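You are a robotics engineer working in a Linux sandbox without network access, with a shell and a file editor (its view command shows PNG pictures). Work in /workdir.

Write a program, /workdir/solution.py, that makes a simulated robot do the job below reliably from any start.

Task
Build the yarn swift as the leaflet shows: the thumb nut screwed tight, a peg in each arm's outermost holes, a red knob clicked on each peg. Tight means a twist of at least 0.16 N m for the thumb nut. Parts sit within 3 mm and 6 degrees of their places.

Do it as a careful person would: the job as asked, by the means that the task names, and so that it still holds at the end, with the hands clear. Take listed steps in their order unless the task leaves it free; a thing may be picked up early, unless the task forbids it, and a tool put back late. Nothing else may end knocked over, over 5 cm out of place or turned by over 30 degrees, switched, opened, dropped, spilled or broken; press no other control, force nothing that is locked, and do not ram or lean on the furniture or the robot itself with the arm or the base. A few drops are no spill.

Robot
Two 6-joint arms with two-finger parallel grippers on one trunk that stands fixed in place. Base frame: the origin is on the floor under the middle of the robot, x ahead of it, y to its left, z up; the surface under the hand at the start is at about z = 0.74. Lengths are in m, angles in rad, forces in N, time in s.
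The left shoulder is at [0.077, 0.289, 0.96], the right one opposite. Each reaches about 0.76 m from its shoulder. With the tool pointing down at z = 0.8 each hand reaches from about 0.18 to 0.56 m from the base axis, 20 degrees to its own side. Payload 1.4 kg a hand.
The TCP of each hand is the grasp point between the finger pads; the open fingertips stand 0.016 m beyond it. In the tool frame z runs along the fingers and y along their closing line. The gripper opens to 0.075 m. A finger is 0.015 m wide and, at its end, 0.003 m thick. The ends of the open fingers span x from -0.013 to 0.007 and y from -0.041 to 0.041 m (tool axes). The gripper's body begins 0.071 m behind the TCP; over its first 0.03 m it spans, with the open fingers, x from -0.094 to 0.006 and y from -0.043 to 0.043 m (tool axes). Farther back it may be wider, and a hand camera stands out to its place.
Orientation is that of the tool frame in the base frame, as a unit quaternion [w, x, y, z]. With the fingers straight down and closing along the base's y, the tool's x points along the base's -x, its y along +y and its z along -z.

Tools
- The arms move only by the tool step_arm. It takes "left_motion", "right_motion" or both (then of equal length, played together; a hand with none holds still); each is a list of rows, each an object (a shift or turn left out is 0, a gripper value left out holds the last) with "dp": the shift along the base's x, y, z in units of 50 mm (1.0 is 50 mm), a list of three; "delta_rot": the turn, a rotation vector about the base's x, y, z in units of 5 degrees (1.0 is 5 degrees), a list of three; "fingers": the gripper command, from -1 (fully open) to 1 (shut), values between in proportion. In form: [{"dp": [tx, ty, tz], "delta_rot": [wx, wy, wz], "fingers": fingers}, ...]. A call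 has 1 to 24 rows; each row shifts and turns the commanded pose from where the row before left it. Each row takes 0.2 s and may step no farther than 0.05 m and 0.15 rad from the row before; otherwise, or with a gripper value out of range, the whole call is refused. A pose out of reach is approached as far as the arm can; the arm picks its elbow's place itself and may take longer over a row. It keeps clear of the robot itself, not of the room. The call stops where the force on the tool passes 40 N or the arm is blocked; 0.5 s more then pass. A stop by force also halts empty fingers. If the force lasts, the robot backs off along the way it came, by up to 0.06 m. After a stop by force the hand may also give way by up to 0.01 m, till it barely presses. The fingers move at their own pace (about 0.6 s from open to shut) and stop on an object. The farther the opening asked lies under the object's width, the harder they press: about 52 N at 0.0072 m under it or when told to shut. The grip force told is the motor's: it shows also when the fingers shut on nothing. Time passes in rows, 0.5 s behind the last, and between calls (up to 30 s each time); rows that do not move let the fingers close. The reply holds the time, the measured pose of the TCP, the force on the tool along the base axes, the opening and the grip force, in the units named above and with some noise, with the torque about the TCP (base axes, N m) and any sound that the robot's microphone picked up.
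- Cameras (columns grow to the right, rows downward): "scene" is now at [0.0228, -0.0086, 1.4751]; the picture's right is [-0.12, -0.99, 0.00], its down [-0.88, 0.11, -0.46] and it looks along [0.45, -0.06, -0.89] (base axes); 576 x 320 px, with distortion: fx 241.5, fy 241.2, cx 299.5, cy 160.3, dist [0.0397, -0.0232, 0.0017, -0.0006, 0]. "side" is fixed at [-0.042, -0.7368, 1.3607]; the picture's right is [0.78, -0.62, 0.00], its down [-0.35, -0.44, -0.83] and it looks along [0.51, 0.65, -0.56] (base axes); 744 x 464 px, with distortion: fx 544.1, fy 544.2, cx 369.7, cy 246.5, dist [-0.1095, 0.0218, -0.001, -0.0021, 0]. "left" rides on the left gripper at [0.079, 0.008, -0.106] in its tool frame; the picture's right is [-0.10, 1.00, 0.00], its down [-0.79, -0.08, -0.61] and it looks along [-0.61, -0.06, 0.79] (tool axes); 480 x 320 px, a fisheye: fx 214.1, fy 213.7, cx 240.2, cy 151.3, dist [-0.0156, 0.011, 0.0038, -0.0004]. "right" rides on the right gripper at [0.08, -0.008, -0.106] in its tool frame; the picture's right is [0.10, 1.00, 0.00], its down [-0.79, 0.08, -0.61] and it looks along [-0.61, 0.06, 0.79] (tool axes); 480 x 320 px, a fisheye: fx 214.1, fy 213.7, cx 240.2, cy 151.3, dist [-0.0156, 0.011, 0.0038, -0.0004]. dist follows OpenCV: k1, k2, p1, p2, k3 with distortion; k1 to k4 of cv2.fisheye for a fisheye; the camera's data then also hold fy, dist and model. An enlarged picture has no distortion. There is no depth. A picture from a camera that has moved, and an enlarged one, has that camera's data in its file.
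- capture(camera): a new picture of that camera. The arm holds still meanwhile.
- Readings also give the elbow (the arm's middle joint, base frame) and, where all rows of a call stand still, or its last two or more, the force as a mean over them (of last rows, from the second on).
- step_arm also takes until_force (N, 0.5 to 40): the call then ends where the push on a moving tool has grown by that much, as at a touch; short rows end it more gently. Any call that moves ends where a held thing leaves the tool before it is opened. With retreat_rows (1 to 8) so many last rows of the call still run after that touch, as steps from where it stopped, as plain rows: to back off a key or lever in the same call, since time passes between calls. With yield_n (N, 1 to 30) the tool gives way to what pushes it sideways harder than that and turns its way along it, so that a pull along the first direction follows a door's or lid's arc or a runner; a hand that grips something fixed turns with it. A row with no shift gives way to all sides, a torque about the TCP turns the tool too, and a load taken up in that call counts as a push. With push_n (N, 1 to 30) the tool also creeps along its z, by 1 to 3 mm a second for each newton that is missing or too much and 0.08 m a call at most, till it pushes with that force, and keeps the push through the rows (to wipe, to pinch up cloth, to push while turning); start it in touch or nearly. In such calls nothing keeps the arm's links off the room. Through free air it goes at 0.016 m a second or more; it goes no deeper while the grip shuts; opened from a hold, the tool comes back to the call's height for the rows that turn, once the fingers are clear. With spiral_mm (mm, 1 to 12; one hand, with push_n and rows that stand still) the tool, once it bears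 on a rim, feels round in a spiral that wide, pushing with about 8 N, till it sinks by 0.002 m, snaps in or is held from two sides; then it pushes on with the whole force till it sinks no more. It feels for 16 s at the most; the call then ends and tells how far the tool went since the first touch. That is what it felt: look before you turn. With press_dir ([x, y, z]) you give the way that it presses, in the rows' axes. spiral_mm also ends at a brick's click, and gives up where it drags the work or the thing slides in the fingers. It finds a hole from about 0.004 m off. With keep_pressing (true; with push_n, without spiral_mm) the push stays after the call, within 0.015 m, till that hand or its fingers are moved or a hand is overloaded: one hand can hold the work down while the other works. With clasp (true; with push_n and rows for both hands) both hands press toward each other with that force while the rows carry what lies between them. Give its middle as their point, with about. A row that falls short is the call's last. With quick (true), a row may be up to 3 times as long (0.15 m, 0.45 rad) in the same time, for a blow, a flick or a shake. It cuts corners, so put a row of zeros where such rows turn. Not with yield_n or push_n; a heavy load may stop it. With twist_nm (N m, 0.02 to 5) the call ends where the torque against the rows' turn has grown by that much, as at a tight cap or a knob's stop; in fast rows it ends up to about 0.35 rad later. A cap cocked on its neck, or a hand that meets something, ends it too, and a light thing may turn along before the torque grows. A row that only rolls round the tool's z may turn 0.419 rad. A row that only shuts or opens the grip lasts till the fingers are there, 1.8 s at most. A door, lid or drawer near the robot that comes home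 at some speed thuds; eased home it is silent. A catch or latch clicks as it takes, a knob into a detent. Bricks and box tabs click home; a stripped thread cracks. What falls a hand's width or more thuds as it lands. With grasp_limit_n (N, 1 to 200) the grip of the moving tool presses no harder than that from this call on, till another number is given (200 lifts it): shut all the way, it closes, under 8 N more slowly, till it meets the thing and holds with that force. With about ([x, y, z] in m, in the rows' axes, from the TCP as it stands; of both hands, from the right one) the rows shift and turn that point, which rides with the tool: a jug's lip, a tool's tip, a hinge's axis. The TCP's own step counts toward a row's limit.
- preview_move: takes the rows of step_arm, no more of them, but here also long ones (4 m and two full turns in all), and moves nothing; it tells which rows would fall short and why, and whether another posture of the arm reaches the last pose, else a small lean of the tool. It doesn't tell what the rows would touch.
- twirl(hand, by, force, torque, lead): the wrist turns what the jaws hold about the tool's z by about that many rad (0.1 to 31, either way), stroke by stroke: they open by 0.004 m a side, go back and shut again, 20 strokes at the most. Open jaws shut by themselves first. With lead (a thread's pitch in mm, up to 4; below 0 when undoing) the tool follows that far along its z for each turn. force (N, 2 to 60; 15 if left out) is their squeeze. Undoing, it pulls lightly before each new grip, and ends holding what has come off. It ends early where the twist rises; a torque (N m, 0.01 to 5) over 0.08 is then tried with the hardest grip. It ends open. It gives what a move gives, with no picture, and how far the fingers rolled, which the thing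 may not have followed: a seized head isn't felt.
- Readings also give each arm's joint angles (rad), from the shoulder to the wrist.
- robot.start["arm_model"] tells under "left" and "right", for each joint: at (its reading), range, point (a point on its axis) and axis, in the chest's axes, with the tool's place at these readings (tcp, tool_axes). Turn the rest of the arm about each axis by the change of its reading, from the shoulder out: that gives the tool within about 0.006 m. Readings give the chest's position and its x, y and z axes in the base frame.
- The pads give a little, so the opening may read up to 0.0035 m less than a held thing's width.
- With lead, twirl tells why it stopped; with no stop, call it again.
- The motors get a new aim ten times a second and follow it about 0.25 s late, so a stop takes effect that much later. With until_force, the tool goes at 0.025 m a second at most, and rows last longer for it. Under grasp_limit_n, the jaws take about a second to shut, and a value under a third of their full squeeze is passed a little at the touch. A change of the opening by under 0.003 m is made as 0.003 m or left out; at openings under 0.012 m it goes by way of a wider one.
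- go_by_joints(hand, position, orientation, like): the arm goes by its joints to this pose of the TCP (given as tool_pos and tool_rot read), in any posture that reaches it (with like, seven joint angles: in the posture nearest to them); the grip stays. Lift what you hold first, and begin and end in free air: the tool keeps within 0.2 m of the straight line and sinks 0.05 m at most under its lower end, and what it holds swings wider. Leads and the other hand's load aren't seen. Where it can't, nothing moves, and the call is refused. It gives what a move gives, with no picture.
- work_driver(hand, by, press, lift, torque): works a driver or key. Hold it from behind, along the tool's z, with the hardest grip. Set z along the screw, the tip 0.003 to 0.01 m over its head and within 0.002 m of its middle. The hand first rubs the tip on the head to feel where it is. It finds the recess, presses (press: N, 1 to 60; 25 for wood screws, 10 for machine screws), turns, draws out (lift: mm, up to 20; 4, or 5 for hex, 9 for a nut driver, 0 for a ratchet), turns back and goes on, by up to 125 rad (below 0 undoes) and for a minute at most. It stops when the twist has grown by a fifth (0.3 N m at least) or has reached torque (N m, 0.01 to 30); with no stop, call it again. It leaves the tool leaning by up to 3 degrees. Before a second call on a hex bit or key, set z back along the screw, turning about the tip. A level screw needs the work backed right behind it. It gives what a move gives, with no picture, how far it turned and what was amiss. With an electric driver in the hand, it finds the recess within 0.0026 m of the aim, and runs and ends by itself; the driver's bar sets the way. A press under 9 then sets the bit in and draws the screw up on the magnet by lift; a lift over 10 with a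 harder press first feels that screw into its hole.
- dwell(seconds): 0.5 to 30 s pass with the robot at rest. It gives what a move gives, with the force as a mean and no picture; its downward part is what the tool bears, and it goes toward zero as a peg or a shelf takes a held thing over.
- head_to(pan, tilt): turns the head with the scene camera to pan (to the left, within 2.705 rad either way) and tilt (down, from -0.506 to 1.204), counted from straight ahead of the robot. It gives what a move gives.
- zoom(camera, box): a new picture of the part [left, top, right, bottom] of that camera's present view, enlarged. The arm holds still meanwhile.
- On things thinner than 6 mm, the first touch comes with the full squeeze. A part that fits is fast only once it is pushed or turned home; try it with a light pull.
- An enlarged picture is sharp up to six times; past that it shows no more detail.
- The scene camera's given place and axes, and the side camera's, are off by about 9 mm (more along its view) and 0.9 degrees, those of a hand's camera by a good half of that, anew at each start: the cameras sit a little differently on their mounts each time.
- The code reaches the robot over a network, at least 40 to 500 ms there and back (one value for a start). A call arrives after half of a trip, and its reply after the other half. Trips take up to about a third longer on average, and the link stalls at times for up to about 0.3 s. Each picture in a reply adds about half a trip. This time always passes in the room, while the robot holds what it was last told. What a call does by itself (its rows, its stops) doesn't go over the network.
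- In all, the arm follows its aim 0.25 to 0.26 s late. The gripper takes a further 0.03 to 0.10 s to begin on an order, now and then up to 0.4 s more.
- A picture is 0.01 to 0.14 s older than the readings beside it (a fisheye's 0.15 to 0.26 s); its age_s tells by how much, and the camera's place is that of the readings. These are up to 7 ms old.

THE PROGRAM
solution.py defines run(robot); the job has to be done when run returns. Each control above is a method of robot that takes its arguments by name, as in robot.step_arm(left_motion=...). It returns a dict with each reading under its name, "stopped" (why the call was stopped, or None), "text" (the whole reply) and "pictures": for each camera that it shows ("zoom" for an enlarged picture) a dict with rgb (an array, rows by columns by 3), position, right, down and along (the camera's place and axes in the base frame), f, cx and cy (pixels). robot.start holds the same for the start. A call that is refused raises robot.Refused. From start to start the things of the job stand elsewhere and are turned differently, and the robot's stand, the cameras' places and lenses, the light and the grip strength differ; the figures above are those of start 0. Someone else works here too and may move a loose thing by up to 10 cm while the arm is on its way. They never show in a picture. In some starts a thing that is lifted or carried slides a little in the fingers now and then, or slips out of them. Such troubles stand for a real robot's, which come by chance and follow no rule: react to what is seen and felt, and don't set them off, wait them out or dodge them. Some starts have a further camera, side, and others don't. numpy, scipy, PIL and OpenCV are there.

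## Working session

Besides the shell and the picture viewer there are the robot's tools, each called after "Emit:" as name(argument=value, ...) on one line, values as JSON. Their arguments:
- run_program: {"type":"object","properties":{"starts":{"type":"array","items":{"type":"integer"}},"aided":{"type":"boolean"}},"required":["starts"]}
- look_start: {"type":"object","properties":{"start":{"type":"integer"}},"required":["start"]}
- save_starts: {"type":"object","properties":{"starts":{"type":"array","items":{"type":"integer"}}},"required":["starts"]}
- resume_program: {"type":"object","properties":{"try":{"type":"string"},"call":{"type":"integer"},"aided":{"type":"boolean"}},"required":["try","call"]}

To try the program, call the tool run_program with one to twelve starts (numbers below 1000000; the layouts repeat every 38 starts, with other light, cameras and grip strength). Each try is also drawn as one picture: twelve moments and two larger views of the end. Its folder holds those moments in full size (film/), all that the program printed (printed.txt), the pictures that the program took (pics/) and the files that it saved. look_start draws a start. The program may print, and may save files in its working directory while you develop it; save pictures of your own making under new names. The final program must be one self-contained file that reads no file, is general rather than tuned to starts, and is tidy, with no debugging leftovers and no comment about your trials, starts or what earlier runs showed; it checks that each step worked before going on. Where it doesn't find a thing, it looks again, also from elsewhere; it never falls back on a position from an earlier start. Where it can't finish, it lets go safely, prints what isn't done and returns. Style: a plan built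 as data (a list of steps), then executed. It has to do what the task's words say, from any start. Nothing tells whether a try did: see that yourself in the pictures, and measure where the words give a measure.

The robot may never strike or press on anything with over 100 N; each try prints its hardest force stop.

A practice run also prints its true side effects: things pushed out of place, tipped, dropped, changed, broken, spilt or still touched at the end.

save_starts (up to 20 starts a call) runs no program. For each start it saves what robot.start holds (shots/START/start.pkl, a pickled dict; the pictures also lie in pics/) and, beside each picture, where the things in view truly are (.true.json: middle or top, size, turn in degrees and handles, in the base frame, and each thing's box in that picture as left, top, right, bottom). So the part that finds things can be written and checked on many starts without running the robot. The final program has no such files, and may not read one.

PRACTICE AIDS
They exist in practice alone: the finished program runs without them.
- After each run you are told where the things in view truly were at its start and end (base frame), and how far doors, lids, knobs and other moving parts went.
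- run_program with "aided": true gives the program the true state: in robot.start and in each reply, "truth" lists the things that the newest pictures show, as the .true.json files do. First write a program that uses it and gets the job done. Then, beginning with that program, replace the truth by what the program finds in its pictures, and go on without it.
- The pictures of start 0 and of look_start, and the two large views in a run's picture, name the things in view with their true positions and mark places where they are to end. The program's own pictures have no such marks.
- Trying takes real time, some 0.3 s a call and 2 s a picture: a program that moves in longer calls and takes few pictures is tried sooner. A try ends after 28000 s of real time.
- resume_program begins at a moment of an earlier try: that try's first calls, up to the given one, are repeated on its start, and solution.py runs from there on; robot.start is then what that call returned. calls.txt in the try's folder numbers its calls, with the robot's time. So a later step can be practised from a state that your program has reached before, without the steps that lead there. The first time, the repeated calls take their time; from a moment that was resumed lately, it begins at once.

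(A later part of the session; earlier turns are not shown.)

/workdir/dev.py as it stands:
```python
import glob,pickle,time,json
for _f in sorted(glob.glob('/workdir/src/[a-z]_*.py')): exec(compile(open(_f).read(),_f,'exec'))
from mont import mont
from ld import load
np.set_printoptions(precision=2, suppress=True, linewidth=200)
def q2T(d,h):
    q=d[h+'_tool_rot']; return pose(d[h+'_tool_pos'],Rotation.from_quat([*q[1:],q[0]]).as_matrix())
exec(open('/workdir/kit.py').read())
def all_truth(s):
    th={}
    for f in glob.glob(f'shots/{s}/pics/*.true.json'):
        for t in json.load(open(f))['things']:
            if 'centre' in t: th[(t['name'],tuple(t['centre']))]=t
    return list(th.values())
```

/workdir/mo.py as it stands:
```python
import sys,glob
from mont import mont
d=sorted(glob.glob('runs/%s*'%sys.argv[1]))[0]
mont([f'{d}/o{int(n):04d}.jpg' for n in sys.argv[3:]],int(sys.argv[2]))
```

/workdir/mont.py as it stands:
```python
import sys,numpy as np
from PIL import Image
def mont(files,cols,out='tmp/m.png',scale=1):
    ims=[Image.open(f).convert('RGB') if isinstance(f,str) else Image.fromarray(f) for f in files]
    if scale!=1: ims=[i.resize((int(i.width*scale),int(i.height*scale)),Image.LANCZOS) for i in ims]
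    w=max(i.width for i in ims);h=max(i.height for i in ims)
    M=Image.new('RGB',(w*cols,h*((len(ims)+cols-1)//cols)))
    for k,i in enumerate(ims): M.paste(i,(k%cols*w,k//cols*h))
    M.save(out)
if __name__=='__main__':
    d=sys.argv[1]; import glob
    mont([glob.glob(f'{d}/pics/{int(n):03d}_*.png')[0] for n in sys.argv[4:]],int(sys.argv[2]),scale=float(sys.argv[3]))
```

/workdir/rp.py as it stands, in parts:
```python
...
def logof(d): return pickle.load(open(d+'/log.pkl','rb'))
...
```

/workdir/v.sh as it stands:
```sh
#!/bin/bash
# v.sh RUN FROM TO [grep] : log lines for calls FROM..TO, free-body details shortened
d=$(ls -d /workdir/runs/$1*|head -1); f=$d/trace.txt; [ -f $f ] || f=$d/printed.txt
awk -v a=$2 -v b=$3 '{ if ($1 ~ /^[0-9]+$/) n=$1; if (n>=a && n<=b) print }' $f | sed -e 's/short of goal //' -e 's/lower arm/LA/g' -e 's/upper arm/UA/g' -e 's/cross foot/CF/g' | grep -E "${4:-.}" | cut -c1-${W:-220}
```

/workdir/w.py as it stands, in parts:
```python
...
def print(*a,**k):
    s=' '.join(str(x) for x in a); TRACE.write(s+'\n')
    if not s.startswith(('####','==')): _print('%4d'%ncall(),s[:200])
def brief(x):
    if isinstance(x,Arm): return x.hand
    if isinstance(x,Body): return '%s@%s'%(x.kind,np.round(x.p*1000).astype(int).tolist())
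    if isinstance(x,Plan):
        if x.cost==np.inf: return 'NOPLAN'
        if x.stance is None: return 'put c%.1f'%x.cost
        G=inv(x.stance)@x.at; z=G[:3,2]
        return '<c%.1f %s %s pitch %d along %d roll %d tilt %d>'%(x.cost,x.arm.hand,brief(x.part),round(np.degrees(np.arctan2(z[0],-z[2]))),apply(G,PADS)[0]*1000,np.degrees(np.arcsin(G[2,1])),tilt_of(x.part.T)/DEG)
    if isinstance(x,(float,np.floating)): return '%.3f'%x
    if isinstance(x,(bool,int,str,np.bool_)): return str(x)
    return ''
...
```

```bash
cd /workdir; uptime; ps aux --sort=-%cpu | head -5 | cut -c1-150; for r in runs/044* runs/045* runs/046*; do echo $r $(grep -h "total calls" $r/printed.txt); done; W=170 ./v.sh 046_start38 215 345 | sed -E 's/\| (UA|foot|LA) [^|]*//g' | cut -c1-170
```

```text
 06:33:54 up  3:44,  0 users,  load average: 0.30, 0.17, 0.30
USER       PID %CPU %MEM    VSZ   RSS TTY      STAT START   TIME COMMAND
root         1  0.4  0.3  65904 13636 ?        S<Ll 02:49   0:59 /process_api --firecracker-init --addr 0.0.0.0:2024 --max-ws-buffer-size 32768 --bloc
root      2601  0.3  0.0      0     0 ?        I    03:33   0:35 [kdamond.0]
root      4305  0.0  0.0      0     0 ?        I    05:54   0:00 [kworker/1:2-virtio_vsock]
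runs/044_start10 870 total calls 870 real 2203s cpu 122 {'head_to': 1, 'step_arm': 1795, 'capture': 102, 'zoom': 173}
runs/044_start14 699 total calls 699 real 1769s cpu 101 {'head_to': 1, 'step_arm': 1480, 'capture': 77, 'zoom': 101}
runs/044_start16 673 total calls 673 real 1832s cpu 95 {'head_to': 1, 'step_arm': 1531, 'capture': 84, 'zoom': 111}
runs/044_start19 754 total calls 754 real 2198s cpu 126 {'head_to': 1, 'step_arm': 1802, 'capture': 108, 'zoom': 153}
runs/045_start39 125 total calls 125 real 275s cpu 44 {'head_to': 1, 'step_arm': 179, 'capture': 18, 'zoom': 22}
runs/045_start42 587 total calls 587 real 1589s cpu 133 {'head_to': 1, 'step_arm': 1258, 'capture': 80, 'zoom': 109}
runs/045_start45 301 total calls 301 real 696s cpu 82 {'head_to': 2, 'step_arm': 475, 'capture': 46, 'zoom': 81}
runs/045_start50 1207 total calls 1207 real 3410s cpu 242 {'head_to': 1, 'step_arm': 2801, 'capture': 142, 'zoom': 216}
runs/046_start38 471 total calls 471 real 1163s cpu 287 {'head_to': 1, 'step_arm': 699, 'capture': 72, 'zoom': 85}
runs/046_start44 225 total calls 225 real 529s cpu 82 {'head_to': 1, 'step_arm': 326, 'capture': 39, 'zoom': 61}
runs/046_start49 797 total calls 797 real 1992s cpu 193 {'head_to': 1, 'step_arm': 1577, 'capture': 88, 'zoom': 119}
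runs/046_start53 796 total calls 796 real 2237s cpu 140 {'head_to': 1, 'step_arm': 1796, 'capture': 116, 'zoom': 169}
 216   trim 2 x [-0.3 1.0 1.4 -0.2 -0.7 -1.1] -> [0.5 -0.2 0.8 -0.3 -0.7 -0.9] left 0.6
 217  soft  [0.8 -0.3 4.7 0.2 -0.3 0.1] F [-7.4 -3.7 -1.5] tz 0.00 open 0.0298
 217  slide_down right  
 218   soft  [0.8 -0.3 3.5 0.3 -0.8 -0.1] F [8.5 3.1 -2.1] tz 0.09 open 0.0298
 219   look [0.3 -0.9 -0.8 -0.3 -0.1 0] board 0.00 
 221   trim 2 x [1.8 2.3 4.3 -0.8 -0.5 0.1] -> [1.6 1.1 0.3 -0.3 -0.2 -0.1] left 0.8
 222   soft  [1.6 1.7 -4.1 0.5 -0.6 0.4] F [0.7 -0.6 5.9] tz 0.02 open 0.0298
 222   -> slide_down True
 222  let_go right 0.035
 223   grip 0.043 ->0.0428
 226  look [0.3 -0.1 -0.3 0.1 0.1 0] board 1.00 
#### done: lap the other arm over it 29 calls
== checkpoint real 503s call 226
 226 take <c2.5 right nut@[401, 96, 749] pitch 20 along 0 roll 0 tilt 0>
 227  travel right [381, 91, 818] off [1.0 -4.1 -0.7 -0.6 0.4 -0.3]
 227  inspect right nut@[401, 96, 749]
 229   look [-0.9 -0.7 -0.3 0.5 -0.1 0] board 0.87 | nut [0 0.3 0 0 0 -0.5] 0.87/111 E[-4,9,0]t0/0
 230  trim 0 x [0.5 1.8 -0.2 0.3 -0.2 0.1] -> [0.5 1.8 -0.2 0.3 -0.2 0.1] left 0.9
 231  grip 0.000 ->0.0266
 232  look [-1.2 1.9 0.3 -0.1 0.1 0.1] board 0.92 | nut [0.4 0.1 0 0 0 -0.1] 0.97/39 E[-4,10,-1]t0/0
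 232  forget nut@[401, 97, 749]
 233  -> take True
 233 insert right foot@[432, -74, 749] 
 234  travel right [427, -77, 882] off [0.3 0.3 2.2 0.2 -0.2 -0.1]
 234  watcher right 
 235   travel left [350, 240, 1030] off [-2.6 1.5 5.2 0 -0.4 0.1]
 236   look [-2.1 -0.7 2.7 -0.4 -0.6 0.3] board 0.89
 236  line_up right foot@[432, -74, 749]  0.005 left 0
 238   look [0.8 0 0.9 -0.3 0.1 -0.1] board 0.91 | nut [0 0 0.1 0.1 0 0] 0.83/93 E[-2,11,0]t0/0 
 239   cross [0.3 0 -0.1 0 -0.2 0] 0.81/27 E[-2,11,0]t0/0 base 1.00/65 E[-2,10,0]y0t0/0 
 243   trim 4 x [1 2 -13 1 -1 -0] -> [0 0 -1.5 1.0 -0.8 -1.0] left 0.8
 244   look [-0.9 1.3 1.3 0.4 -0.1 0.4] board 0.77 | nut [0 0 0 0 -0.1 0] 0.77/56 E[-3,13,1]t0/0 
 245   cross [0.6 0.1 -0.5 0 0.2 0] 0.78/23 E[-3,14,0]t0/0 base 0.95/80 E[-3,13,0]y1t0/0 
 249   trim 4 x [-1.0 1.3 -2.3 0.7 -0.7 -1.0] -> [-0.2 0.3 -0.7 -0.3 -1.8 2.5] left 0.9
 250   look [-0.5 0.3 -0.1 -0.1 -0.1 0.1] board 0.83 | nut [0 0 0.1 0 -0.1 0] 0.68/57 E[-2,12,0]t1/1 
 251   cross [-0.1 0.1 -0.1 0 -0.5 0] 0.75/24 E[-2,12,0]t1/1 base 0.96/78 E[-3,12,0]y1t0/0 
 257   trim 6 x [0.9 -1.2 -0.6 -0.5 -1.2 2.4] -> [2.5 1.1 -0.2 0.6 -0.9 -0.8] left 4.3
put the thumb nut on the bolt: the nut cannot be lined up from here
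 257 recover
 258  soft  [0.2 -0.4 0 0 -0.1 0] F [-0.2 -0.4 -0.9] tz 0.00 open 0.0266
 259  soft  [3.3 2.7 -0.4 0.2 -0.2 0.1] F [0.7 -0.2 -3.8] tz 0.00 open 0.0266
== checkpoint real 551s call 259
 260 travel left [260, 370, 1010] off [2.3 0.7 -0.2 -0.2 0.1 -0.2]
 261 soft  [6.5 -0.5 -2.4 0.5 0.1 -1.3] F [4.0 -1.2 1.6] tz -0.01 open 0.0266
DROP nut at [281, -357, 978]
 262 !! right {'heard': 'thud, thud, thud, thud'}
 263 grip 0.000 ->0.0000
find the parts: the nut has left the fingers
 263 recover
== checkpoint real 561s call 263
 266 survey
 269  find 0.55 MISSING
 269  view_from left -0.100 0.220 70
 270   travel left [381, 149, 929] off [-1.4 1.7 2.3 0.5 -0.3 0.4]
 272   look [1.1 -4.6 0.1 0.2 -0.4 0] board 0.91 
 272  find 0.55 MISSING
 272  view_from right -0.100 0.220 70
 273   travel left [260, 370, 1010] off [2.9 0.7 -4.3 -0.7 -0.2 -0.4]
 274   travel right [385, -291, 929] off [-1.1 0.1 5.6 -0.4 -0.2 -0.2]
 276   look [1.4 -2.7 -0.6 -0.2 -0.6 -0.9] board 0.98 
 276  find 0.55 MISSING
 276  view_from left -0.100 0.080 20
 277   travel right [260, -370, 1010] off [5.3 -1.6 -1.3 0.3 -0.5 0.5]
 278   travel left [382, 9, 929] off [0.3 6.0 3.6 -0.3 0 0.3]
 280   look [-1.4 1.9 -1.8 -0.1 0.3 -0.3] board 0.83 
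 280  find 0.55 MISSING
 280  view_from right -0.100 0.080 20
 281   travel left [260, 370, 1010] off [3.0 1.0 -1.6 0.3 0.1 -0.2]
 282   travel right [384, -151, 929] off [1.5 -6.6 5.8 -0.3 -0.1 0]
 284   look [1.2 0.1 -0.1 0.1 0.4 0.3] board 0.97 
 284  find 0.55 MISSING
 284  view_from left -0.080 0.330 0
 285   travel right [260, -370, 1010] off [7.0 0.3 -1.0 0.4 -0.5 -0.2]
 286   travel left [399, 260, 929] off [2.2 4.4 3.0 0.3 -0.4 0.1]
 288   look [2.4 -0.2 3.6 -0.4 0.2 0.1] board 0.95 
 288  find 0.55 MISSING
 288  view_from right -0.080 0.330 0
 289   travel left [260, 370, 1010] off [5.3 -0.2 -0.1 -0.5 -0.2 0.3]
 290   travel right [407, -400, 929] off [-3.2 1.1 8.6 -0.3 0.1 -0.1]
 292   look [0.2 -1.0 0.5 0 0.3 -0.4] board 0.98 
 292  find 0.55 MISSING
 292  view_from left -0.020 0.250 -50
 293   travel right [260, -370, 1010] off [5.8 -2.9 -2.5 0.4 0.1 0.4]
 294   travel left [460, 180, 929] off [-0.3 0.8 4.0 0.4 -0.2 0.2]
 296   look [-2.5 2.8 -2.4 -0.2 -0.7 -0.2] board 0.92 
 296  find 0.55 MISSING
 296  view_from right -0.020 0.250 -50
 297   travel left [260, 370, 1010] off [3.1 -0.7 -2.1 -0.5 -0.5 0]
 298   travel right [466, -320, 929] off [-3.1 -2.9 4.4 -0.4 0 0.2]
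 300   look [-0.3 0.1 1.1 0 0 0.3] board 0.91 
 300  find 0.55 MISSING
 300  find 0.3 MISSING
 300  find 0.3 MISSING
 300  find 0.3 MISSING
 300  find 0.3 MISSING
 300  find 0.3 MISSING
 300  find 0.3 MISSING
 300  find 0.3 MISSING
 300  find 0.3 MISSING
 300  find 0.3 MISSING
 300  find 0.5 MISSING
 300  find 0.5 MISSING
 300  find 0.5 MISSING
 300  find 0.5 MISSING
 300  find 0.5 MISSING
 300  find 0.5 MISSING
 300  find 0.5 MISSING
 300  find 0.5 MISSING
 300  find 0.5 MISSING
#### done: find the parts 37 calls
== checkpoint real 685s call 300
 300 survey
 301  travel right [260, -370, 1010] off [5.4 -0.1 -0.7 0.2 -0.4 -0.3]
 304  find 0.55 MISSING
 304  view_from left -0.100 0.220 70
 305   travel left [381, 149, 929] off [-0.1 3.6 0.5 0.6 0.1 0.5]
 307   look [-0.2 -6.1 -0.5 0.5 0 0.2] board 0.94 
 307  find 0.55 MISSING
 307  view_from right -0.100 0.220 70
 308   travel left [260, 370, 1010] off [1.7 -0.2 -0.9 -0.4 -0.3 -0.5]
 309   travel right [385, -291, 929] off [-2.9 -0.8 4.3 -0.3 0 -0.1]
 311   look [-1.4 0.8 -1.7 0 -0.8 -0.2] board 0.98 
 311  find 0.55 MISSING
 311  view_from left -0.100 0.080 20
 312   travel right [260, -370, 1010] off [5.4 -1.0 -0.7 0.1 -0.4 0.5]
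 313   travel left [382, 9, 929] off [2.5 6.7 3.7 -0.2 0 0.5]
 315   look [0.7 3.4 -0.3 -0.1 0.7 -0.3] board 0.84 
 315  find 0.55 MISSING
 315  view_from right -0.100 0.080 20
 316   travel left [260, 370, 1010] off [4.7 -0.9 -5.0 0.2 0 0.1]
 317   travel right [384, -151, 929] off [1.9 -5.1 7.0 -0.3 -0.1 0]
 319   look [1.4 0.4 0.2 -0.1 0.5 0.3] board 0.95 
 319  find 0.55 MISSING
 319  view_from left -0.080 0.330 0
 320   travel right [260, -370, 1010] off [8.2 -1.5 -0.9 0.5 -0.6 -0.3]
 321   travel left [399, 260, 929] off [1.6 -1.1 3.8 0.4 -0.1 0.2]
 323   look [1.6 0.2 3.3 0 0.1 0.2] board 0.95 
 323  find 0.55 MISSING
 323  view_from right -0.080 0.330 0
 324   travel left [260, 370, 1010] off [1.7 0 -6.1 -0.5 0.1 0]
 325   travel right [407, -400, 929] off [-0.8 0.1 6.6 -0.4 0.2 -0.1]
 327   look [0.3 -1.1 0.8 0 0.3 -0.4] board 0.97 
 327  find 0.55 MISSING
 327  view_from left -0.020 0.250 -50
 328   travel right [260, -370, 1010] off [3.4 -0.7 -0.7 0.4 0.1 0.6]
 329   travel left [460, 180, 929] off [-0.7 2.4 3.5 0.5 -0.2 0.1]
 331   look [-0.9 1.4 -1.9 -0.2 -0.4 0] board 0.91 
 331  find 0.55 MISSING
 331  view_from right -0.020 0.250 -50
 332   travel left [260, 370, 1010] off [4.9 -1.1 -3.7 -0.2 -0.6 0.1]
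 333   travel right [466, -320, 929] off [-6.2 -0.3 3.7 -0.3 0.9 0.2]
 335   look [0 -0.1 0.9 0.1 -0.2 0.1] board 0.90 
 335  find 0.55 MISSING
 335  find 0.3 MISSING
 335  find 0.3 | nut@[476, -160, 774] t50 1.00 E[427,166,771]t51/0 
 335 relocate nut@[476, -160, 774]
 335  take <c4.0 right nut@[476, -160, 774] pitch -12 along 0 roll 0 tilt 50>
 337   grip 0.043 ->0.0428
 337   travel right [436, -196, 822] off [6.1 -0.2 5.0 0.5 -0.2 -0.3]
 337   inspect right nut@[476, -160, 774]
 339    look [-0.8 -0.5 -1.1 -0.6 0.4 -0.1] board 0.88 | nut [-3.5 0.8 0.6 -1.1 -2.9 -2.5] 0.04/76 E[425,169,771]t51/0
 339    forget nut@[473, -157, 774]
put the thumb nut on the bolt: the nut is not where it was
 339 recover
 340  soft  [0.5 0.1 0.5 0 -0.2 0] F [0.6 0.4 -0.8] tz 0.00 open 0.0428
 341  soft  [0.5 0.2 -0.7 0 -0.1 0.1] F [-0.8 -0.2 -2.6] tz 0.00 open 0.0428
== checkpoint real 821s call 341
 342 travel right [260, -370, 1010] off [7.3 -0.3 -2.4 0.3 0.1 -0.1]
 345 survey
```

```bash
cd /workdir && sed -i 's/np.degrees(np.arcsin(G\[2,1\]))/np.degrees(np.arcsin(np.clip(G[2,1],-1,1)))/' w.py && W=170 ./v.sh 046_start49 40 100 | sed -E 's/\| (UA|foot|LA) [^|]*//g' | grep -E "trim|lined|take|look|cross" | cut -c1-150; echo; W=170 ./v.sh 045_start45 205 243 | sed -E 's/\| (UA|foot|LA) [^|]*//g' | grep -E "trim|lined|take" | cut -c1-150; echo;  W=170 ./v.sh 046_start49 540 610 | sed -E 's/\| (UA|foot|LA) [^|]*//g' | grep -vE "trim|travel|soft" | cut -c1-170; ls runs/046_start44/state*
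```

```text
  43   look [0.8 -1.3 2.1 -0.1 1.0 0.5] board 0.89
  45   look [0.5 -0.9 -3.1 -0.4 0.3 0] board 0.97 | CF [0.4 -0.2 0.3 0 -0.7 0.5] 0.95/222 E[-15,-6,0]y-0t1/1 
  47   cross [-0.4 0 0.6 -0.1 0.1 -0.3] 0.95/225 E[-15,-7,0]y-0t1/1 base 0.87/276 E[-15,-7,0]y-1t0/0 
  51   trim 4 x [4.2 -4.1 -9.8 -1.6 -0.5 -0.2] -> [-0.5 -0.3 0.5 -0.8 -0.1 1.4] left 1.0
  53   look [-1.4 -0.3 -0.8 0.1 0.3 -0.2] board 0.96 | CF [0.2 0 0 0 -0.2 0.2] 0.93/209 E[-15,-7,1]y-1t1/0 
  55   cross [-0.3 0.1 0.2 -0.2 0.2 -0.3] 0.95/214 E[-15,-7,0]y-1t0/0 base 0.90/256 E[-15,-7,0]y-1t0/0 
  56   trim 1 x [1.4 0.1 1.1 -0.7 -0.3 1.6] -> [-0.4 0.2 0.4 -0.4 -0.6 0.4] left 0.8
  58   look [-0.8 -0.5 0.1 0.1 -0.2 -0.5] board 0.97 | CF [0.1 -0.1 0.2 0 0.1 0.3] 0.95/210 E[-15,-7,1]y-1t0/1 
  60   cross [0 -0.1 -0.3 -0.1 -0.1 -0.3] 0.95/222 E[-15,-7,1]y-1t0/1 base 0.88/250 E[-15,-6,0]y-1t0/0 
  66   trim 6 x [0.2 0.6 0.6 -0.4 -0.4 0.7] -> [-2.2 1.8 -1.7 0 -0.1 0.9] left 3.1
lap the CF over the foot: the CF cannot be lined up from here
  76   look [0.3 0 -0.2 -0.1 0.1 0] board 0.78
  78   look [0.7 0.3 0.3 0 -0.1 0.3] board 0.95 | CF [0.4 0.1 -0.5 0 0 0.2] 0.94/213 E[-15,-6,0]y-0t1/1 
  80   cross [-0.5 0 0.6 -0.1 0.1 -0.2] 0.92/196 E[-15,-7,1]y-0t1/1 base 0.89/280 E[-15,-7,0]y-1t0/0 
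  86   trim 6 x [2 6 -10 1 -0 -0] -> [-0.2 -0.6 0.8 -0.2 -1.3 -0.6] left 0.8
  88   look [0.3 0.4 -0.5 0.1 0 0.1] board 0.97 | CF [0.2 0 0.1 0 -0.2 0.1] 0.96/209 E[-15,-6,1]y-1t1/1 
  90   cross [-0.2 0 0 -0.1 0.1 -0.2] 0.94/190 E[-15,-7,1]y-1t1/1 base 0.92/264 E[-15,-6,0]y-1t0/0 
  91   trim 1 x [-0.6 -0.8 1.3 -0.3 -1.1 -0.6] -> [-0.2 -0.1 0.4 -0.3 -1.0 -0.5] left 0.7
  98   look [0.9 0.7 0.8 -0.1 0 0.2] board 0.98 | CF [0 0 -0.6 0 -0.1 0] 0.98/168 E[-15,-7,0]y-0t1/1 
 100   trim 2 x [-0.3 0.2 -3.4 -0.3 -0.5 -0.5] -> [-0.4 0.1 -0.5 -0.2 -0.5 -0.1] left 0.2

 207  trim 1 x [-0.1 0.2 -2.8 0.1 0.3 -0.4] -> [-1.3 -1.2 -1.1 0 0.4 0] left 0.7
 209  -> take True
 222   trim 6 x [-4.5 -7.3 -9.8 -2.6 1.2 -0.3] -> [-3.6 1.5 0.1 -0.3 0 8.2] left 6.1
 232   trim 6 x [-4.4 0.8 0.3 -0.1 -0.1 8.7] -> [-4.8 2.2 2.0 -0.1 0 1.9] left 8.5
 242   trim 6 x [-4.7 1.6 2.8 -0.1 -0.2 1.4] -> [-4.2 4.2 -0.3 1.0 -0.4 4.9] left 7.0
put the arm with its notch up on the bolt: the LA cannot be lined up from here

 540   look [-1.3 0.5 -0.9 -0.2 0.2 0.4] board 1.00 | peg [0 0 0 0 0 0] 0.99/72 E[-14,-6,0]t1/1 
 541   cross [0.1 0.1 -0.3 0 -0.2 0] 0.96/46 E[-14,-6,0]t1/1 base 0.97/120 E[-15,-4,0]y90t0/0 
 545   look [0.1 -0.2 -0.2 0.2 0.1 -0.2] board 1.00 | peg [0.1 -0.1 0.1 0 0 0] 0.96/72 E[-14,-6,0]t1/1 
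 546   cross [-0.1 0 0 0 0.1 0] 0.95/44 E[-14,-6,0]t1/1 base 0.97/120 E[-14,-5,0]y-90t0/0 
 547  press_peg right  
 549   push 4 [-1.0 2.5 -2.4 0.1 -0.1 0.2] F [-3.8 -3.9 3.4] tz 0.03 open 0.0126
 550   press [0 0 -7.0] went [-0.1 -0.8 -3.4 -0.3 0.1 -0.1] F [-2.1 -1.7 6.2]
 551   -> press_peg True
 551  let_go right 0.060
 552   grip 0.026 ->0.0258
 555  look [-0.9 0.7 1.0 -0.2 -0.1 0] board 1.00 
#### done: push peg 3 into an outermost hole 33 calls
== checkpoint real 1316s call 555
 555 turn_arms -0.023 0.140
 555 relocate peg@[460, -334, 755]
 557  inspect right peg@[460, -334, 755]
 559   look [-0.9 -1.6 4.0 1.0 -0.2 0.6] board 1.00 | peg [0 0.3 -0.5 -0.7 0.1 0] 0.99/143 E[-18,-7,-1]t90/90
 559 turn_arms -0.023 0.140
 559 relocate peg@[459, -334, 755]
 559  forget peg@[459, -334, 755]
push peg 4 into an outermost hole: no hand can take the peg
 559 recover
== checkpoint real 1386s call 561
 565 survey
 568  find 0.55 | peg@[441, -334, 756] t90 0.72 E[-36,-6,0]t90/90 
#### done: find the parts 7 calls
== checkpoint real 1398s call 568
 568 turn_arms -0.019 0.140
 568 relocate peg@[441, -334, 756]
 568  take <c15.8 right peg@[441, -334, 756] pitch 102 along -4 roll 0 tilt 90>
 569   inspect right peg@[441, -334, 756]
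 571    look [3.9 -1.7 -2.5 -0.1 0.1 -0.8] board 1.00 | peg [0 2.3 6.6 1.9 0 0] 0.54/205 E[-30,-6,0]t90/90
 571   -> take False
 571 turn_arms -0.019 0.140
 571 relocate peg@[460, -334, 755]
 571  take <c17.1 right peg@[460, -334, 755] pitch 112 along -4 roll 0 tilt 90>
 572   inspect right peg@[460, -334, 755]
 574    look [-0.9 -0.2 -0.3 -0.1 0.1 0.2] board 1.00 | peg [0 -0.1 0.1 -0.1 0 0] 0.99/192 E[-18,-7,-1]t90/90
 576   grip 0.000 ->0.0126
 577   look [0.8 0.3 0.8 -0.3 -0.3 -0.3] board 0.98 | peg [0 0.6 0.4 -0.3 0 0] 0.98/66 E[-17,-8,-1]t90/90
 577   forget peg@[460, -334, 755]
 578   -> take True
 578  set_down right 
 581   look [0.3 3.0 -2.5 0.5 -1.3 0.8] board 0.99 | peg [0.4 0 0.5 -0.1 -0.6 0] 0.97/189 E[-20,-6,0]t90/90
 582   let_go right 0.050
 583    grip 0.026 ->0.0255
 584   inspect right peg@[315, -325, 756]
 586    look [0.7 -0.3 -0.6 -0.1 -0.2 -0.2] board 0.99 | peg [0 0.4 -0.5 0 0 0] 0.96/216 E[-20,-5,0]t90/90
 586 turn_arms -0.019 0.140
 586 turn_arms 1.571
 586  push_arms 1.571
 589   grip 0.000 ->0.0000
 590   look [-0.5 -2.3 -1.4 0.1 1.0 -0.7] board 0.96 | U
 595   look [0.6 0.3 1.4 -0.2 0.3 0.2] board 0.94 
 595   -> push_arms True
 595 turn_arms 0.010 0.140
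 595 take <c8.0 right peg@[316, -325, 756] pitch 52 along -4 roll 0 tilt 90>
 597  inspect right peg@[316, -325, 756]
 599   look [-1.9 0.1 -1.8 -0.6 -0.8 0.4] board 1.00 | peg [0 1.1 0.4 0.4 0 0] 0.93/209 E[-19,-6,0]t90/90
 602  grip 0.000 ->0.0129
 603  look [0.3 0 1.4 0 -0.1 -0.1] board 0.99 | peg [0 0.6 -0.5 0 0 0] 0.97/71 E[-19,-6,-1]t90/90
 603  forget peg@[317, -326, 756]
 604  -> take True
 604 insert right UA@[367, -81, 807] 
 606  watcher right 
 608   look [2.0 1.8 -1.9 0.3 0.3 0] board 0.95
 608  line_up right UA@[367, -81, 807]  0.015 left 0
 610   look [-2.2 0.6 2.9 0.8 1.6 -0.3] board 0.94 | peg [-0.1 -0.1 0.2 -0.1 0.1 0] 1.00/136 E[-15,-7,0]t2/2 
runs/046_start44/state_127.pkl
runs/046_start44/state_13.pkl
runs/046_start44/state_157.pkl
runs/046_start44/state_203.pkl
runs/046_start44/state_218.pkl
runs/046_start44/state_225.pkl
runs/046_start44/state_29.pkl
runs/046_start44/state_67.pkl
runs/046_start44/state_82.pkl
runs/046_start44/state_89.pkl
```

```bash
cd /workdir && cat cmdq.py; W=170 ./v.sh 045_start45 203 216 | sed -E 's/\| (UA|foot|LA) [^|]*//g' | grep -E "take|travel|insert|watcher" | cut -c1-150
```

```text
from rp import *
np.set_printoptions(precision=3,suppress=True,linewidth=170)
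run,hand,a,bb=sys.argv[1],sys.argv[2],int(sys.argv[3]),int(sys.argv[4])
st,log=logof(sorted(glob.glob('/workdir/runs/%s*'%run))[0])
class R: start=st
for p in st['pictures'].values():
    if np.ndim(p['rgb'])<3: p['rgb']=np.zeros((320,480,3),np.uint8)
arm=Arm(R,hand); T=arm.chain.forward(arm.q)[0][0]; qc=arm.q.copy()
for n,(name,k,r) in enumerate(log,1):
    if name!='step_arm' or hand+'_motion' not in k: continue
    for row in k[hand+'_motion']:
        T=nudged(T,np.r_[np.array(row['dp'])*.05,np.array(row['delta_rot'])*5*DEG])
        qc=arm.chain.solve(T,qc)[0][0]
    q0=arm.q; arm.note(r)
    odd=[x for x in r if 'hand ' in x or (x=='stopped' and r[x])]
    if a<=n<=bb or odd: print(n,len(k[hand+'_motion']),'q',arm.q,'dq',np.round((arm.q-q0)*1000).astype(int),'aim-q',np.round((qc-arm.q)*1000).astype(int),odd or '')
 203  travel left [493, 184, 818] off [-5.1 1.4 1.7 -0.2 0.7 0.2]
 209  -> take True
 209 insert left foot@[355, -13, 749] 
 210  travel left [377, -13, 880] off [-6.9 -7.0 1.7 -1.6 1.5 0.1]
 210  watcher left 
 211   travel right [350, -240, 1030] off [-4.1 -1.7 2.9 -0.5 -0.3 0]
```

```bash
cd /workdir && python3 cmdq.py 045_start45 left 209 243 | cut -c1-170; grep -E "^ *20[0-9] take" runs/045_start45/trace.txt;  python3 cmdq.py 046_start49 left 55 66 | cut -c1-170; python3 cmdq.py 046_start38 right 246 257 | cut -c1-170
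```

```text
209 5 q [ 0.365  0.799  1.435  0.875  1.429 -1.238] dq [  1 -54 -26 107   2   1] aim-q [ -2 -37 -28  21  -4  -2] 
210 19 q [0.798 0.729 1.227 1.082 1.69  0.752] dq [ 434  -70 -208  207  261 1990] aim-q [ 13 -32 -22  26 -20  29] 
217 3 q [0.8   0.755 1.225 1.045 1.656 0.755] dq [  1  27  -1 -36 -34   3] aim-q [  2  19  -3   4 -38   4] 
218 3 q [0.8   0.756 1.223 1.053 1.656 0.755] dq [ 0  0 -2  8  0  0] aim-q [  3  -6  -2  41 -42   6] 
219 3 q [0.799 0.756 1.219 1.038 1.631 0.713] dq [ -1   0  -4 -14 -26 -42] aim-q [  4  -6   0  34 -41 -41] 
220 3 q [0.797 0.756 1.218 1.039 1.63  0.703] dq [-1  0 -1  1 -1 -9] aim-q [  4  -6  -3  57 -25 -44] 
221 3 q [0.797 0.759 1.219 1.045 1.632 0.705] dq [-1  3  1  5  2  1] aim-q [  4  21  -5  70 -27 -15] 
222 3 q [0.805 0.76  1.217 1.034 1.631 0.616] dq [  8   0  -3 -11  -1 -89] aim-q [ 14  -6  -1  51 -24 -36] 
227 3 q [0.801 0.759 1.218 1.049 1.645 0.636] dq [-4 -1  1 15 15 20] aim-q [  7  -5  -5  31 -31  52] 
228 3 q [0.803 0.761 1.214 1.048 1.648 0.635] dq [ 2  2 -4 -1  3 -1] aim-q [ 23  -7   0   9 -19  20] 
229 3 q [0.799 0.757 1.233 1.045 1.67  0.726] dq [-3 -4 19 -3 22 90] aim-q [ 13 -42  20  11 -38  57] 
230 3 q [0.8   0.756 1.233 1.027 1.645 0.707] dq [  0  -1   0 -18 -26 -19] aim-q [ 10 -46   0  26 -47 -21] 
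231 3 q [0.799 0.753 1.233 1.05  1.667 0.75 ] dq [-1 -3  1 23 23 43] aim-q [ 10 -50  -1  36 -48  54] 
232 3 q [0.799 0.755 1.231 1.035 1.645 0.728] dq [  0   2  -2 -16 -23 -22] aim-q [ 10 -20   2  28 -52 -22] 
237 3 q [0.799 0.755 1.23  1.037 1.646 0.729] dq [ 1 -1  0  3  2  1] aim-q [ 16 -37  -3  41 -17   6] 
238 3 q [0.802 0.75  1.234 1.034 1.65  0.728] dq [ 2 -5  3 -3  4  0] aim-q [ 18 -38  -7  58 -20   6] 
239 3 q [0.801 0.753 1.231 1.038 1.649 0.728] dq [ 0  3 -3  4 -1  0] aim-q [  8 -14  -1  67 -37   7] 
240 3 q [0.801 0.753 1.231 1.017 1.622 0.685] dq [  0   0   0 -22 -28 -43] aim-q [  7 -11  -4  56 -41 -50] 
241 3 q [0.801 0.755 1.228 1.021 1.621 0.679] dq [ 0  1 -3  4  0 -6] aim-q [  8 -12  -1  86 -24 -48] 
242 3 q [0.8   0.754 1.221 1.03  1.621 0.67 ] dq [-1  0 -6  9 -1 -9] aim-q [  8 -10   2  97 -24 -49] 
243 3 q [0.799 0.751 1.227 1.016 1.623 0.675] dq [ -1  -3   5 -14   3   5] aim-q [  4  -3  -9  19 -18   2] 
 200 take <c6.7 left lower arm@[493, 199, 749] pitch 8 along 24 roll 0 tilt 0>
56 3 q [0.723 1.022 0.798 1.289 1.548 1.495] dq [-6 -1  2 -1 -9 16] aim-q [ -8  -5 -15  -2 -25   7] 
61 3 q [0.723 1.024 0.795 1.283 1.551 1.484] dq [  0   2  -3  -5   3 -10] aim-q [ -2  -9 -10   2   6 -12] 
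62 3 q [0.723 1.017 0.794 1.301 1.552 1.499] dq [ 0 -7 -1 18  1 14] aim-q [ -2 -29 -12   5 -10  15] 
63 3 q [0.723 1.025 0.791 1.286 1.547 1.496] dq [ -1   8  -3 -16  -5  -2] aim-q [ -1  19 -10  -9 -21   3] 
64 3 q [0.722 1.025 0.787 1.294 1.547 1.496] dq [-1  0 -4  9  0 -1] aim-q [-1 -6 -9 12 -7  2] 
65 3 q [0.722 1.021 0.786 1.289 1.548 1.479] dq [  0  -4  -1  -5   1 -17] aim-q [ -2  -2 -12   4  -9 -12] 
66 3 q [0.721 1.026 0.781 1.293 1.546 1.489] dq [-1  5 -5  4 -2 10] aim-q [ -1 -10  25  -4  -5  18] 
246 3 q [ 0.52   0.507  1.644  0.626  1.508 -0.029] dq [-1 15  0 -2 -1 36] aim-q [-1 13 -4 -7  1  6] 
247 3 q [ 0.518  0.5    1.644  0.627  1.507 -0.029] dq [-2 -7  0  1 -1  1] aim-q [  0 -35  -4   7   0  -6] 
248 3 q [ 0.517  0.495  1.642  0.629  1.507 -0.022] dq [-1 -5 -2  2  0  7] aim-q [  0 -32  -2   7  -1  12] 
249 3 q [ 0.515  0.498  1.641  0.63   1.505 -0.003] dq [-1  3 -1  1 -2 18] aim-q [  0 -11  -3   8   1  11] 
252 3 q [ 0.516  0.496  1.644  0.632  1.507 -0.039] dq [  1  -2   3   1   1 -36] aim-q [ -2  -6  -8   7  -2 -13] 
253 3 q [ 0.518  0.497  1.643  0.633  1.509 -0.04 ] dq [ 2  1 -1  1  2 -1] aim-q [ -4  -9  -3 -14  -3  -1] 
254 3 q [ 0.518  0.498  1.641  0.625  1.508 -0.046] dq [ 0  1 -2 -8 -1 -6] aim-q [ -2 -10  -2 -12   1 -13] 
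255 3 q [ 0.517  0.496  1.645  0.632  1.506 -0.053] dq [-2 -2  4  7 -2 -7] aim-q [  0  -6  -8  18   1 -15] 
256 3 q [ 0.518  0.496  1.643  0.62   1.507 -0.044] dq [  1   0  -1 -12   1  10] aim-q [-3 -9 -3 -8 -2  9] 
257 3 q [ 0.519  0.495  1.646  0.635  1.507 -0.059] dq [  1  -1   2  15   0 -16] aim-q [ -3  -7  -6  12  -1 -13] 
```

```bash
cd /workdir && ls runs/045_start45/o02[123]*; python3 mo.py 045_start45 1 224 226 >/dev/null; W=200 ./v.sh 045_start45 210 243 | grep -E "look|cross" | cut -c1-200; python3 - <<'E'
from rp import *
st,log=logof('/workdir/runs/045_start45')
for n in (210,217,222,232,242,243): r=log[n-1][2]; print(n,r['left_force'],r['left_torque'])
E
```

```text
runs/045_start45/o0212.jpg
runs/045_start45/o0214.jpg
runs/045_start45/o0216.jpg
runs/045_start45/o0224.jpg
runs/045_start45/o0226.jpg
runs/045_start45/o0234.jpg
runs/045_start45/o0236.jpg
 212   look [2.6 -1.5 3.6 0.2 -0.2 -0.2] board 0.69
 214   look [-0.2 -0.6 -2.1 0.4 0.1 -0.1] board 0.89 | LA [-0.2 0.1 -0.5 0.2 0 0] 0.96/174 E[22,13,0]y1t3/2 | foot [0.1 -1.5 0 0 0 -0.2] 0.89/149 E[22,13,0]y1t0/0
 216   cross [-0.4 -0.1 -0.1 -0.2 -0.4 0.3] 0.97/263 E[21,13,0]y1t3/2 base 0.96/223 E[22,13,0]y1t0/0 
 224   look [0.4 0.7 0.7 -0.1 -0.1 -0.1] board 0.89 | LA [0.1 0.1 0.2 0 0.1 -0.1] 0.98/168 E[21,13,1]y1t1/1 | foot [0 0.1 0 0 0 0.4] 0.87/106 E[22,13,0]y1t0/0
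 226   cross [0.1 -0.2 -1.0 -0.1 0.1 0.1] 0.85/263 E[21,13,0]y1t1/1 base 0.94/210 E[22,13,0]y1t0/0 
 234   look [0.3 0.8 -1.3 0.1 0.1 0.1] board 0.86 | LA [0.1 0.1 0.3 0 -0.2 -0.1] 0.92/170 E[22,13,0]y1t1/1 | foot [0.1 -0.3 0 0 0 -0.4] 0.91/144 E[22,13,0]y1t0/0
 236   cross [-0.3 -0.1 0.2 -0.1 0.3 0.2] 0.79/279 E[22,13,0]y1t1/1 base 0.96/185 E[22,13,0]y1t0/0 
210 [1.9, 1.6, -3.9] [-0.06, -0.09, -0.25]
217 [-0.1, 2.9, 0.3] [0.1, 0.0, -0.09]
222 [-0.5, 1.7, -1.8] [0.01, -0.03, 0.24]
232 [1.3, -0.5, -1.9] [0.07, -0.22, 0.13]
242 [-0.6, 1.6, -3.2] [-0.1, -0.27, 0.34]
243 [0.5, 0.0, -1.6] [0.05, 0.06, -0.01]
```

View /workdir/tmp/m.png

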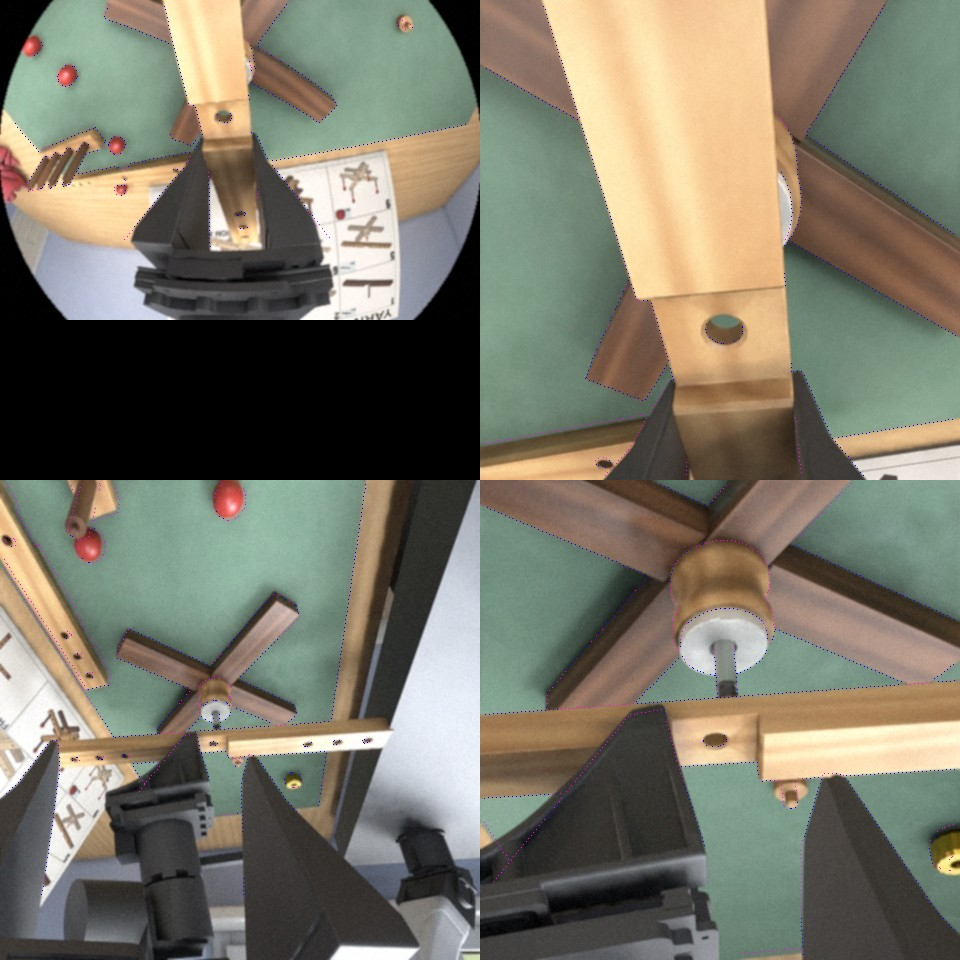

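```bash
cd /workdir && for d in runs/045* runs/046*; do echo $d; grep -E "calibrate" $d/trace.txt | sed -E 's/.*calibrate (left|right).* off/   \1/' | head -2 | tr '\n' ' '; grep -m1 -oE "find 0.55 .*" $d/trace.txt | grep -oE "\| foot[^|]*"; done; grep -n "def fit" -A75 src/c_vision.py | head -110
```

```text
runs/045_start39
   left [-1.6 5.2 3.2 5.2 0.6 -3.2]    right [-2.5 -1.8 -1.3 2.4 2.2 2.8] | foot@[429, -81, 749] t0 0.93 E[-6,-1,0]y1t0/0 
runs/045_start42
   left [10 2 3 3 -2 -2]    right [6.2 0.5 2.2 -0.7 -0.6 0] | foot@[391, -127, 749] t0 0.81 E[6,3,0]y0t0/0 
runs/045_start45
   left [16 14 0 1 -1 3]    right [30 9 2 -4 -0 8] | foot@[356, -18, 749] t0 0.84 E[21,12,0]y1t0/0 
runs/045_start50
   left [-14 4 2 -1 3 7]    right [-16 0 1 -0 -2 -1] | foot@[424, 67, 749] t0 0.89 E[-11,-3,0]y-1t0/0 
runs/046_start38
   left [-4.1 2.7 3.1 -0.2 -3.0 -1.3]    right [-1.4 5.5 2.5 -3.1 1.3 -0.6] | foot@[483, -70, 749] t0 0.96 E[-2,10,0]y1t0/0 
runs/046_start44
   left [6.0 -4.3 1.5 0.2 1.8 1.6]    right [3.5 -6.3 1.2 0.1 -3.2 -1.0] | foot@[441, 11, 749] t0 0.92  
runs/046_start49
   left [-9.5 2.3 2.5 2.8 0.9 -0.5]    right [-19 -6 2 -1 -2 -2] | foot@[370, -86, 749] t0 0.83 E[-15,-6,0]y-1t0/0 
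runs/046_start53
   left [20 5 4 3 1 -6]    right [17 2 3 -3 -1 2] | foot@[399, 24, 749] t0 0.89  
214:    def fit(self, bodies, free=(), reaches=(10, 6, 4, 3, 3), camera=True, only=None, start=None):
215-        """Adjusts the camera and the free bodies, each held to its prior, to the edges seen."""
216-        movers = list(free)
217-        priors = [self.C if start is None else start] + [b.expected for b in movers]
218-        weights = [np.linalg.inv(c) for c in [self.cov if camera else np.eye(6) * 1e-14]
219-                   + [b.cov for b in movers]]
220-        for reach in reaches:
221-            placed = self.place(bodies)
222-            rows, offsets, owners, shown = [np.zeros((0, 6 + 7 * len(movers)))], [[]], [[]], [[]]
223-            for view in self.views:
224-                outline = Outline(view, placed, only, 3.0 if view.fisheye else 5.0)
225-                if len(outline.P):
226-                    closer = 1.0 if view is self.views[0] or reach < 4 else 1.5
227-                    offset, found = outline.measure(view, int(reach * closer))
228-                    rows.append(self._slopes(outline, placed, movers)[found])
229-                    offsets.append(offset[found])
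230-                    owners.append(outline.owner[found])
231-                    shown.append(outline.owner)
232-            J, r = np.vstack(rows), np.concatenate(offsets)
233-            drift = np.concatenate([untwist(inv(T0) @ T) for T0, T in
234-                                    zip(priors, [self.C] + [b.seat for b in movers])]
235-                                   + [np.zeros(len(movers))])
236-            prior = np.eye(len(drift)) / SWELL ** 2
237-            for k, w in enumerate(weights):
238-                prior[6 * k:6 * k + 6, 6 * k:6 * k + 6] = w
239-            d = np.zeros(len(drift))
240-            for width in np.array([1.0, 0.7, 0.5, 0.4, 0.3, 0.25]) * reach:
241-                w = 0.5 / (1 + ((r - J @ d) / width) ** 2) ** 2
242-                H = J.T @ (J * w[:, None]) + prior
243-                d = np.linalg.solve(H, J.T @ (w * r) - prior @ drift)
244-            self.C = self.C @ twist(d[:6])
245-            for k, body in enumerate(movers, 1):
246-                body.place(body.T @ twist(d[6 * k:6 * k + 6]))
247-        agree = np.concatenate(owners)[np.abs(r - J @ d) < 1.3]
248-        shown = np.concatenate(shown)
249-        for index, body in enumerate(bodies):
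250-            if only is None or body in only:
251-                body.seen = int((shown == index).sum())
252-                body.support = (agree == index).sum() / max(body.seen, 1)
253-        return len(agree) / max(len(shown), 1)
254-
255-    @staticmethod
256-    def _slopes(outline, placed, movers):
257-        """Pixels that each edge point moves outward for each motion of camera and bodies,
258-        and for each body's swelling."""
259-        g = outline.out * outline.scale[:, None]
260-        J = np.zeros((len(g), 6 + 7 * len(movers)))
261-        bodies, frames = zip(*placed)
262-        in_room = np.array([not body.carried for body in bodies])[outline.owner]
263-        J[in_room, :6] = -np.c_[g, np.cross(outline.P, g)][in_room]
264-        for k, body in enumerate(movers):
265-            M = frames[bodies.index(body)]
266-            mine = np.array([other in body.family for other in bodies])[outline.owner]
267-            J[mine, 6 * k + 6:6 * k + 12] = np.c_[g @ M[:3, :3],
268-                                                  np.cross(outline.P - M[:3, 3], g) @ M[:3, :3]][mine]
269-            J[:, k - len(movers)] = outline.scale * (outline.owner == bodies.index(body))
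270-        return J
```

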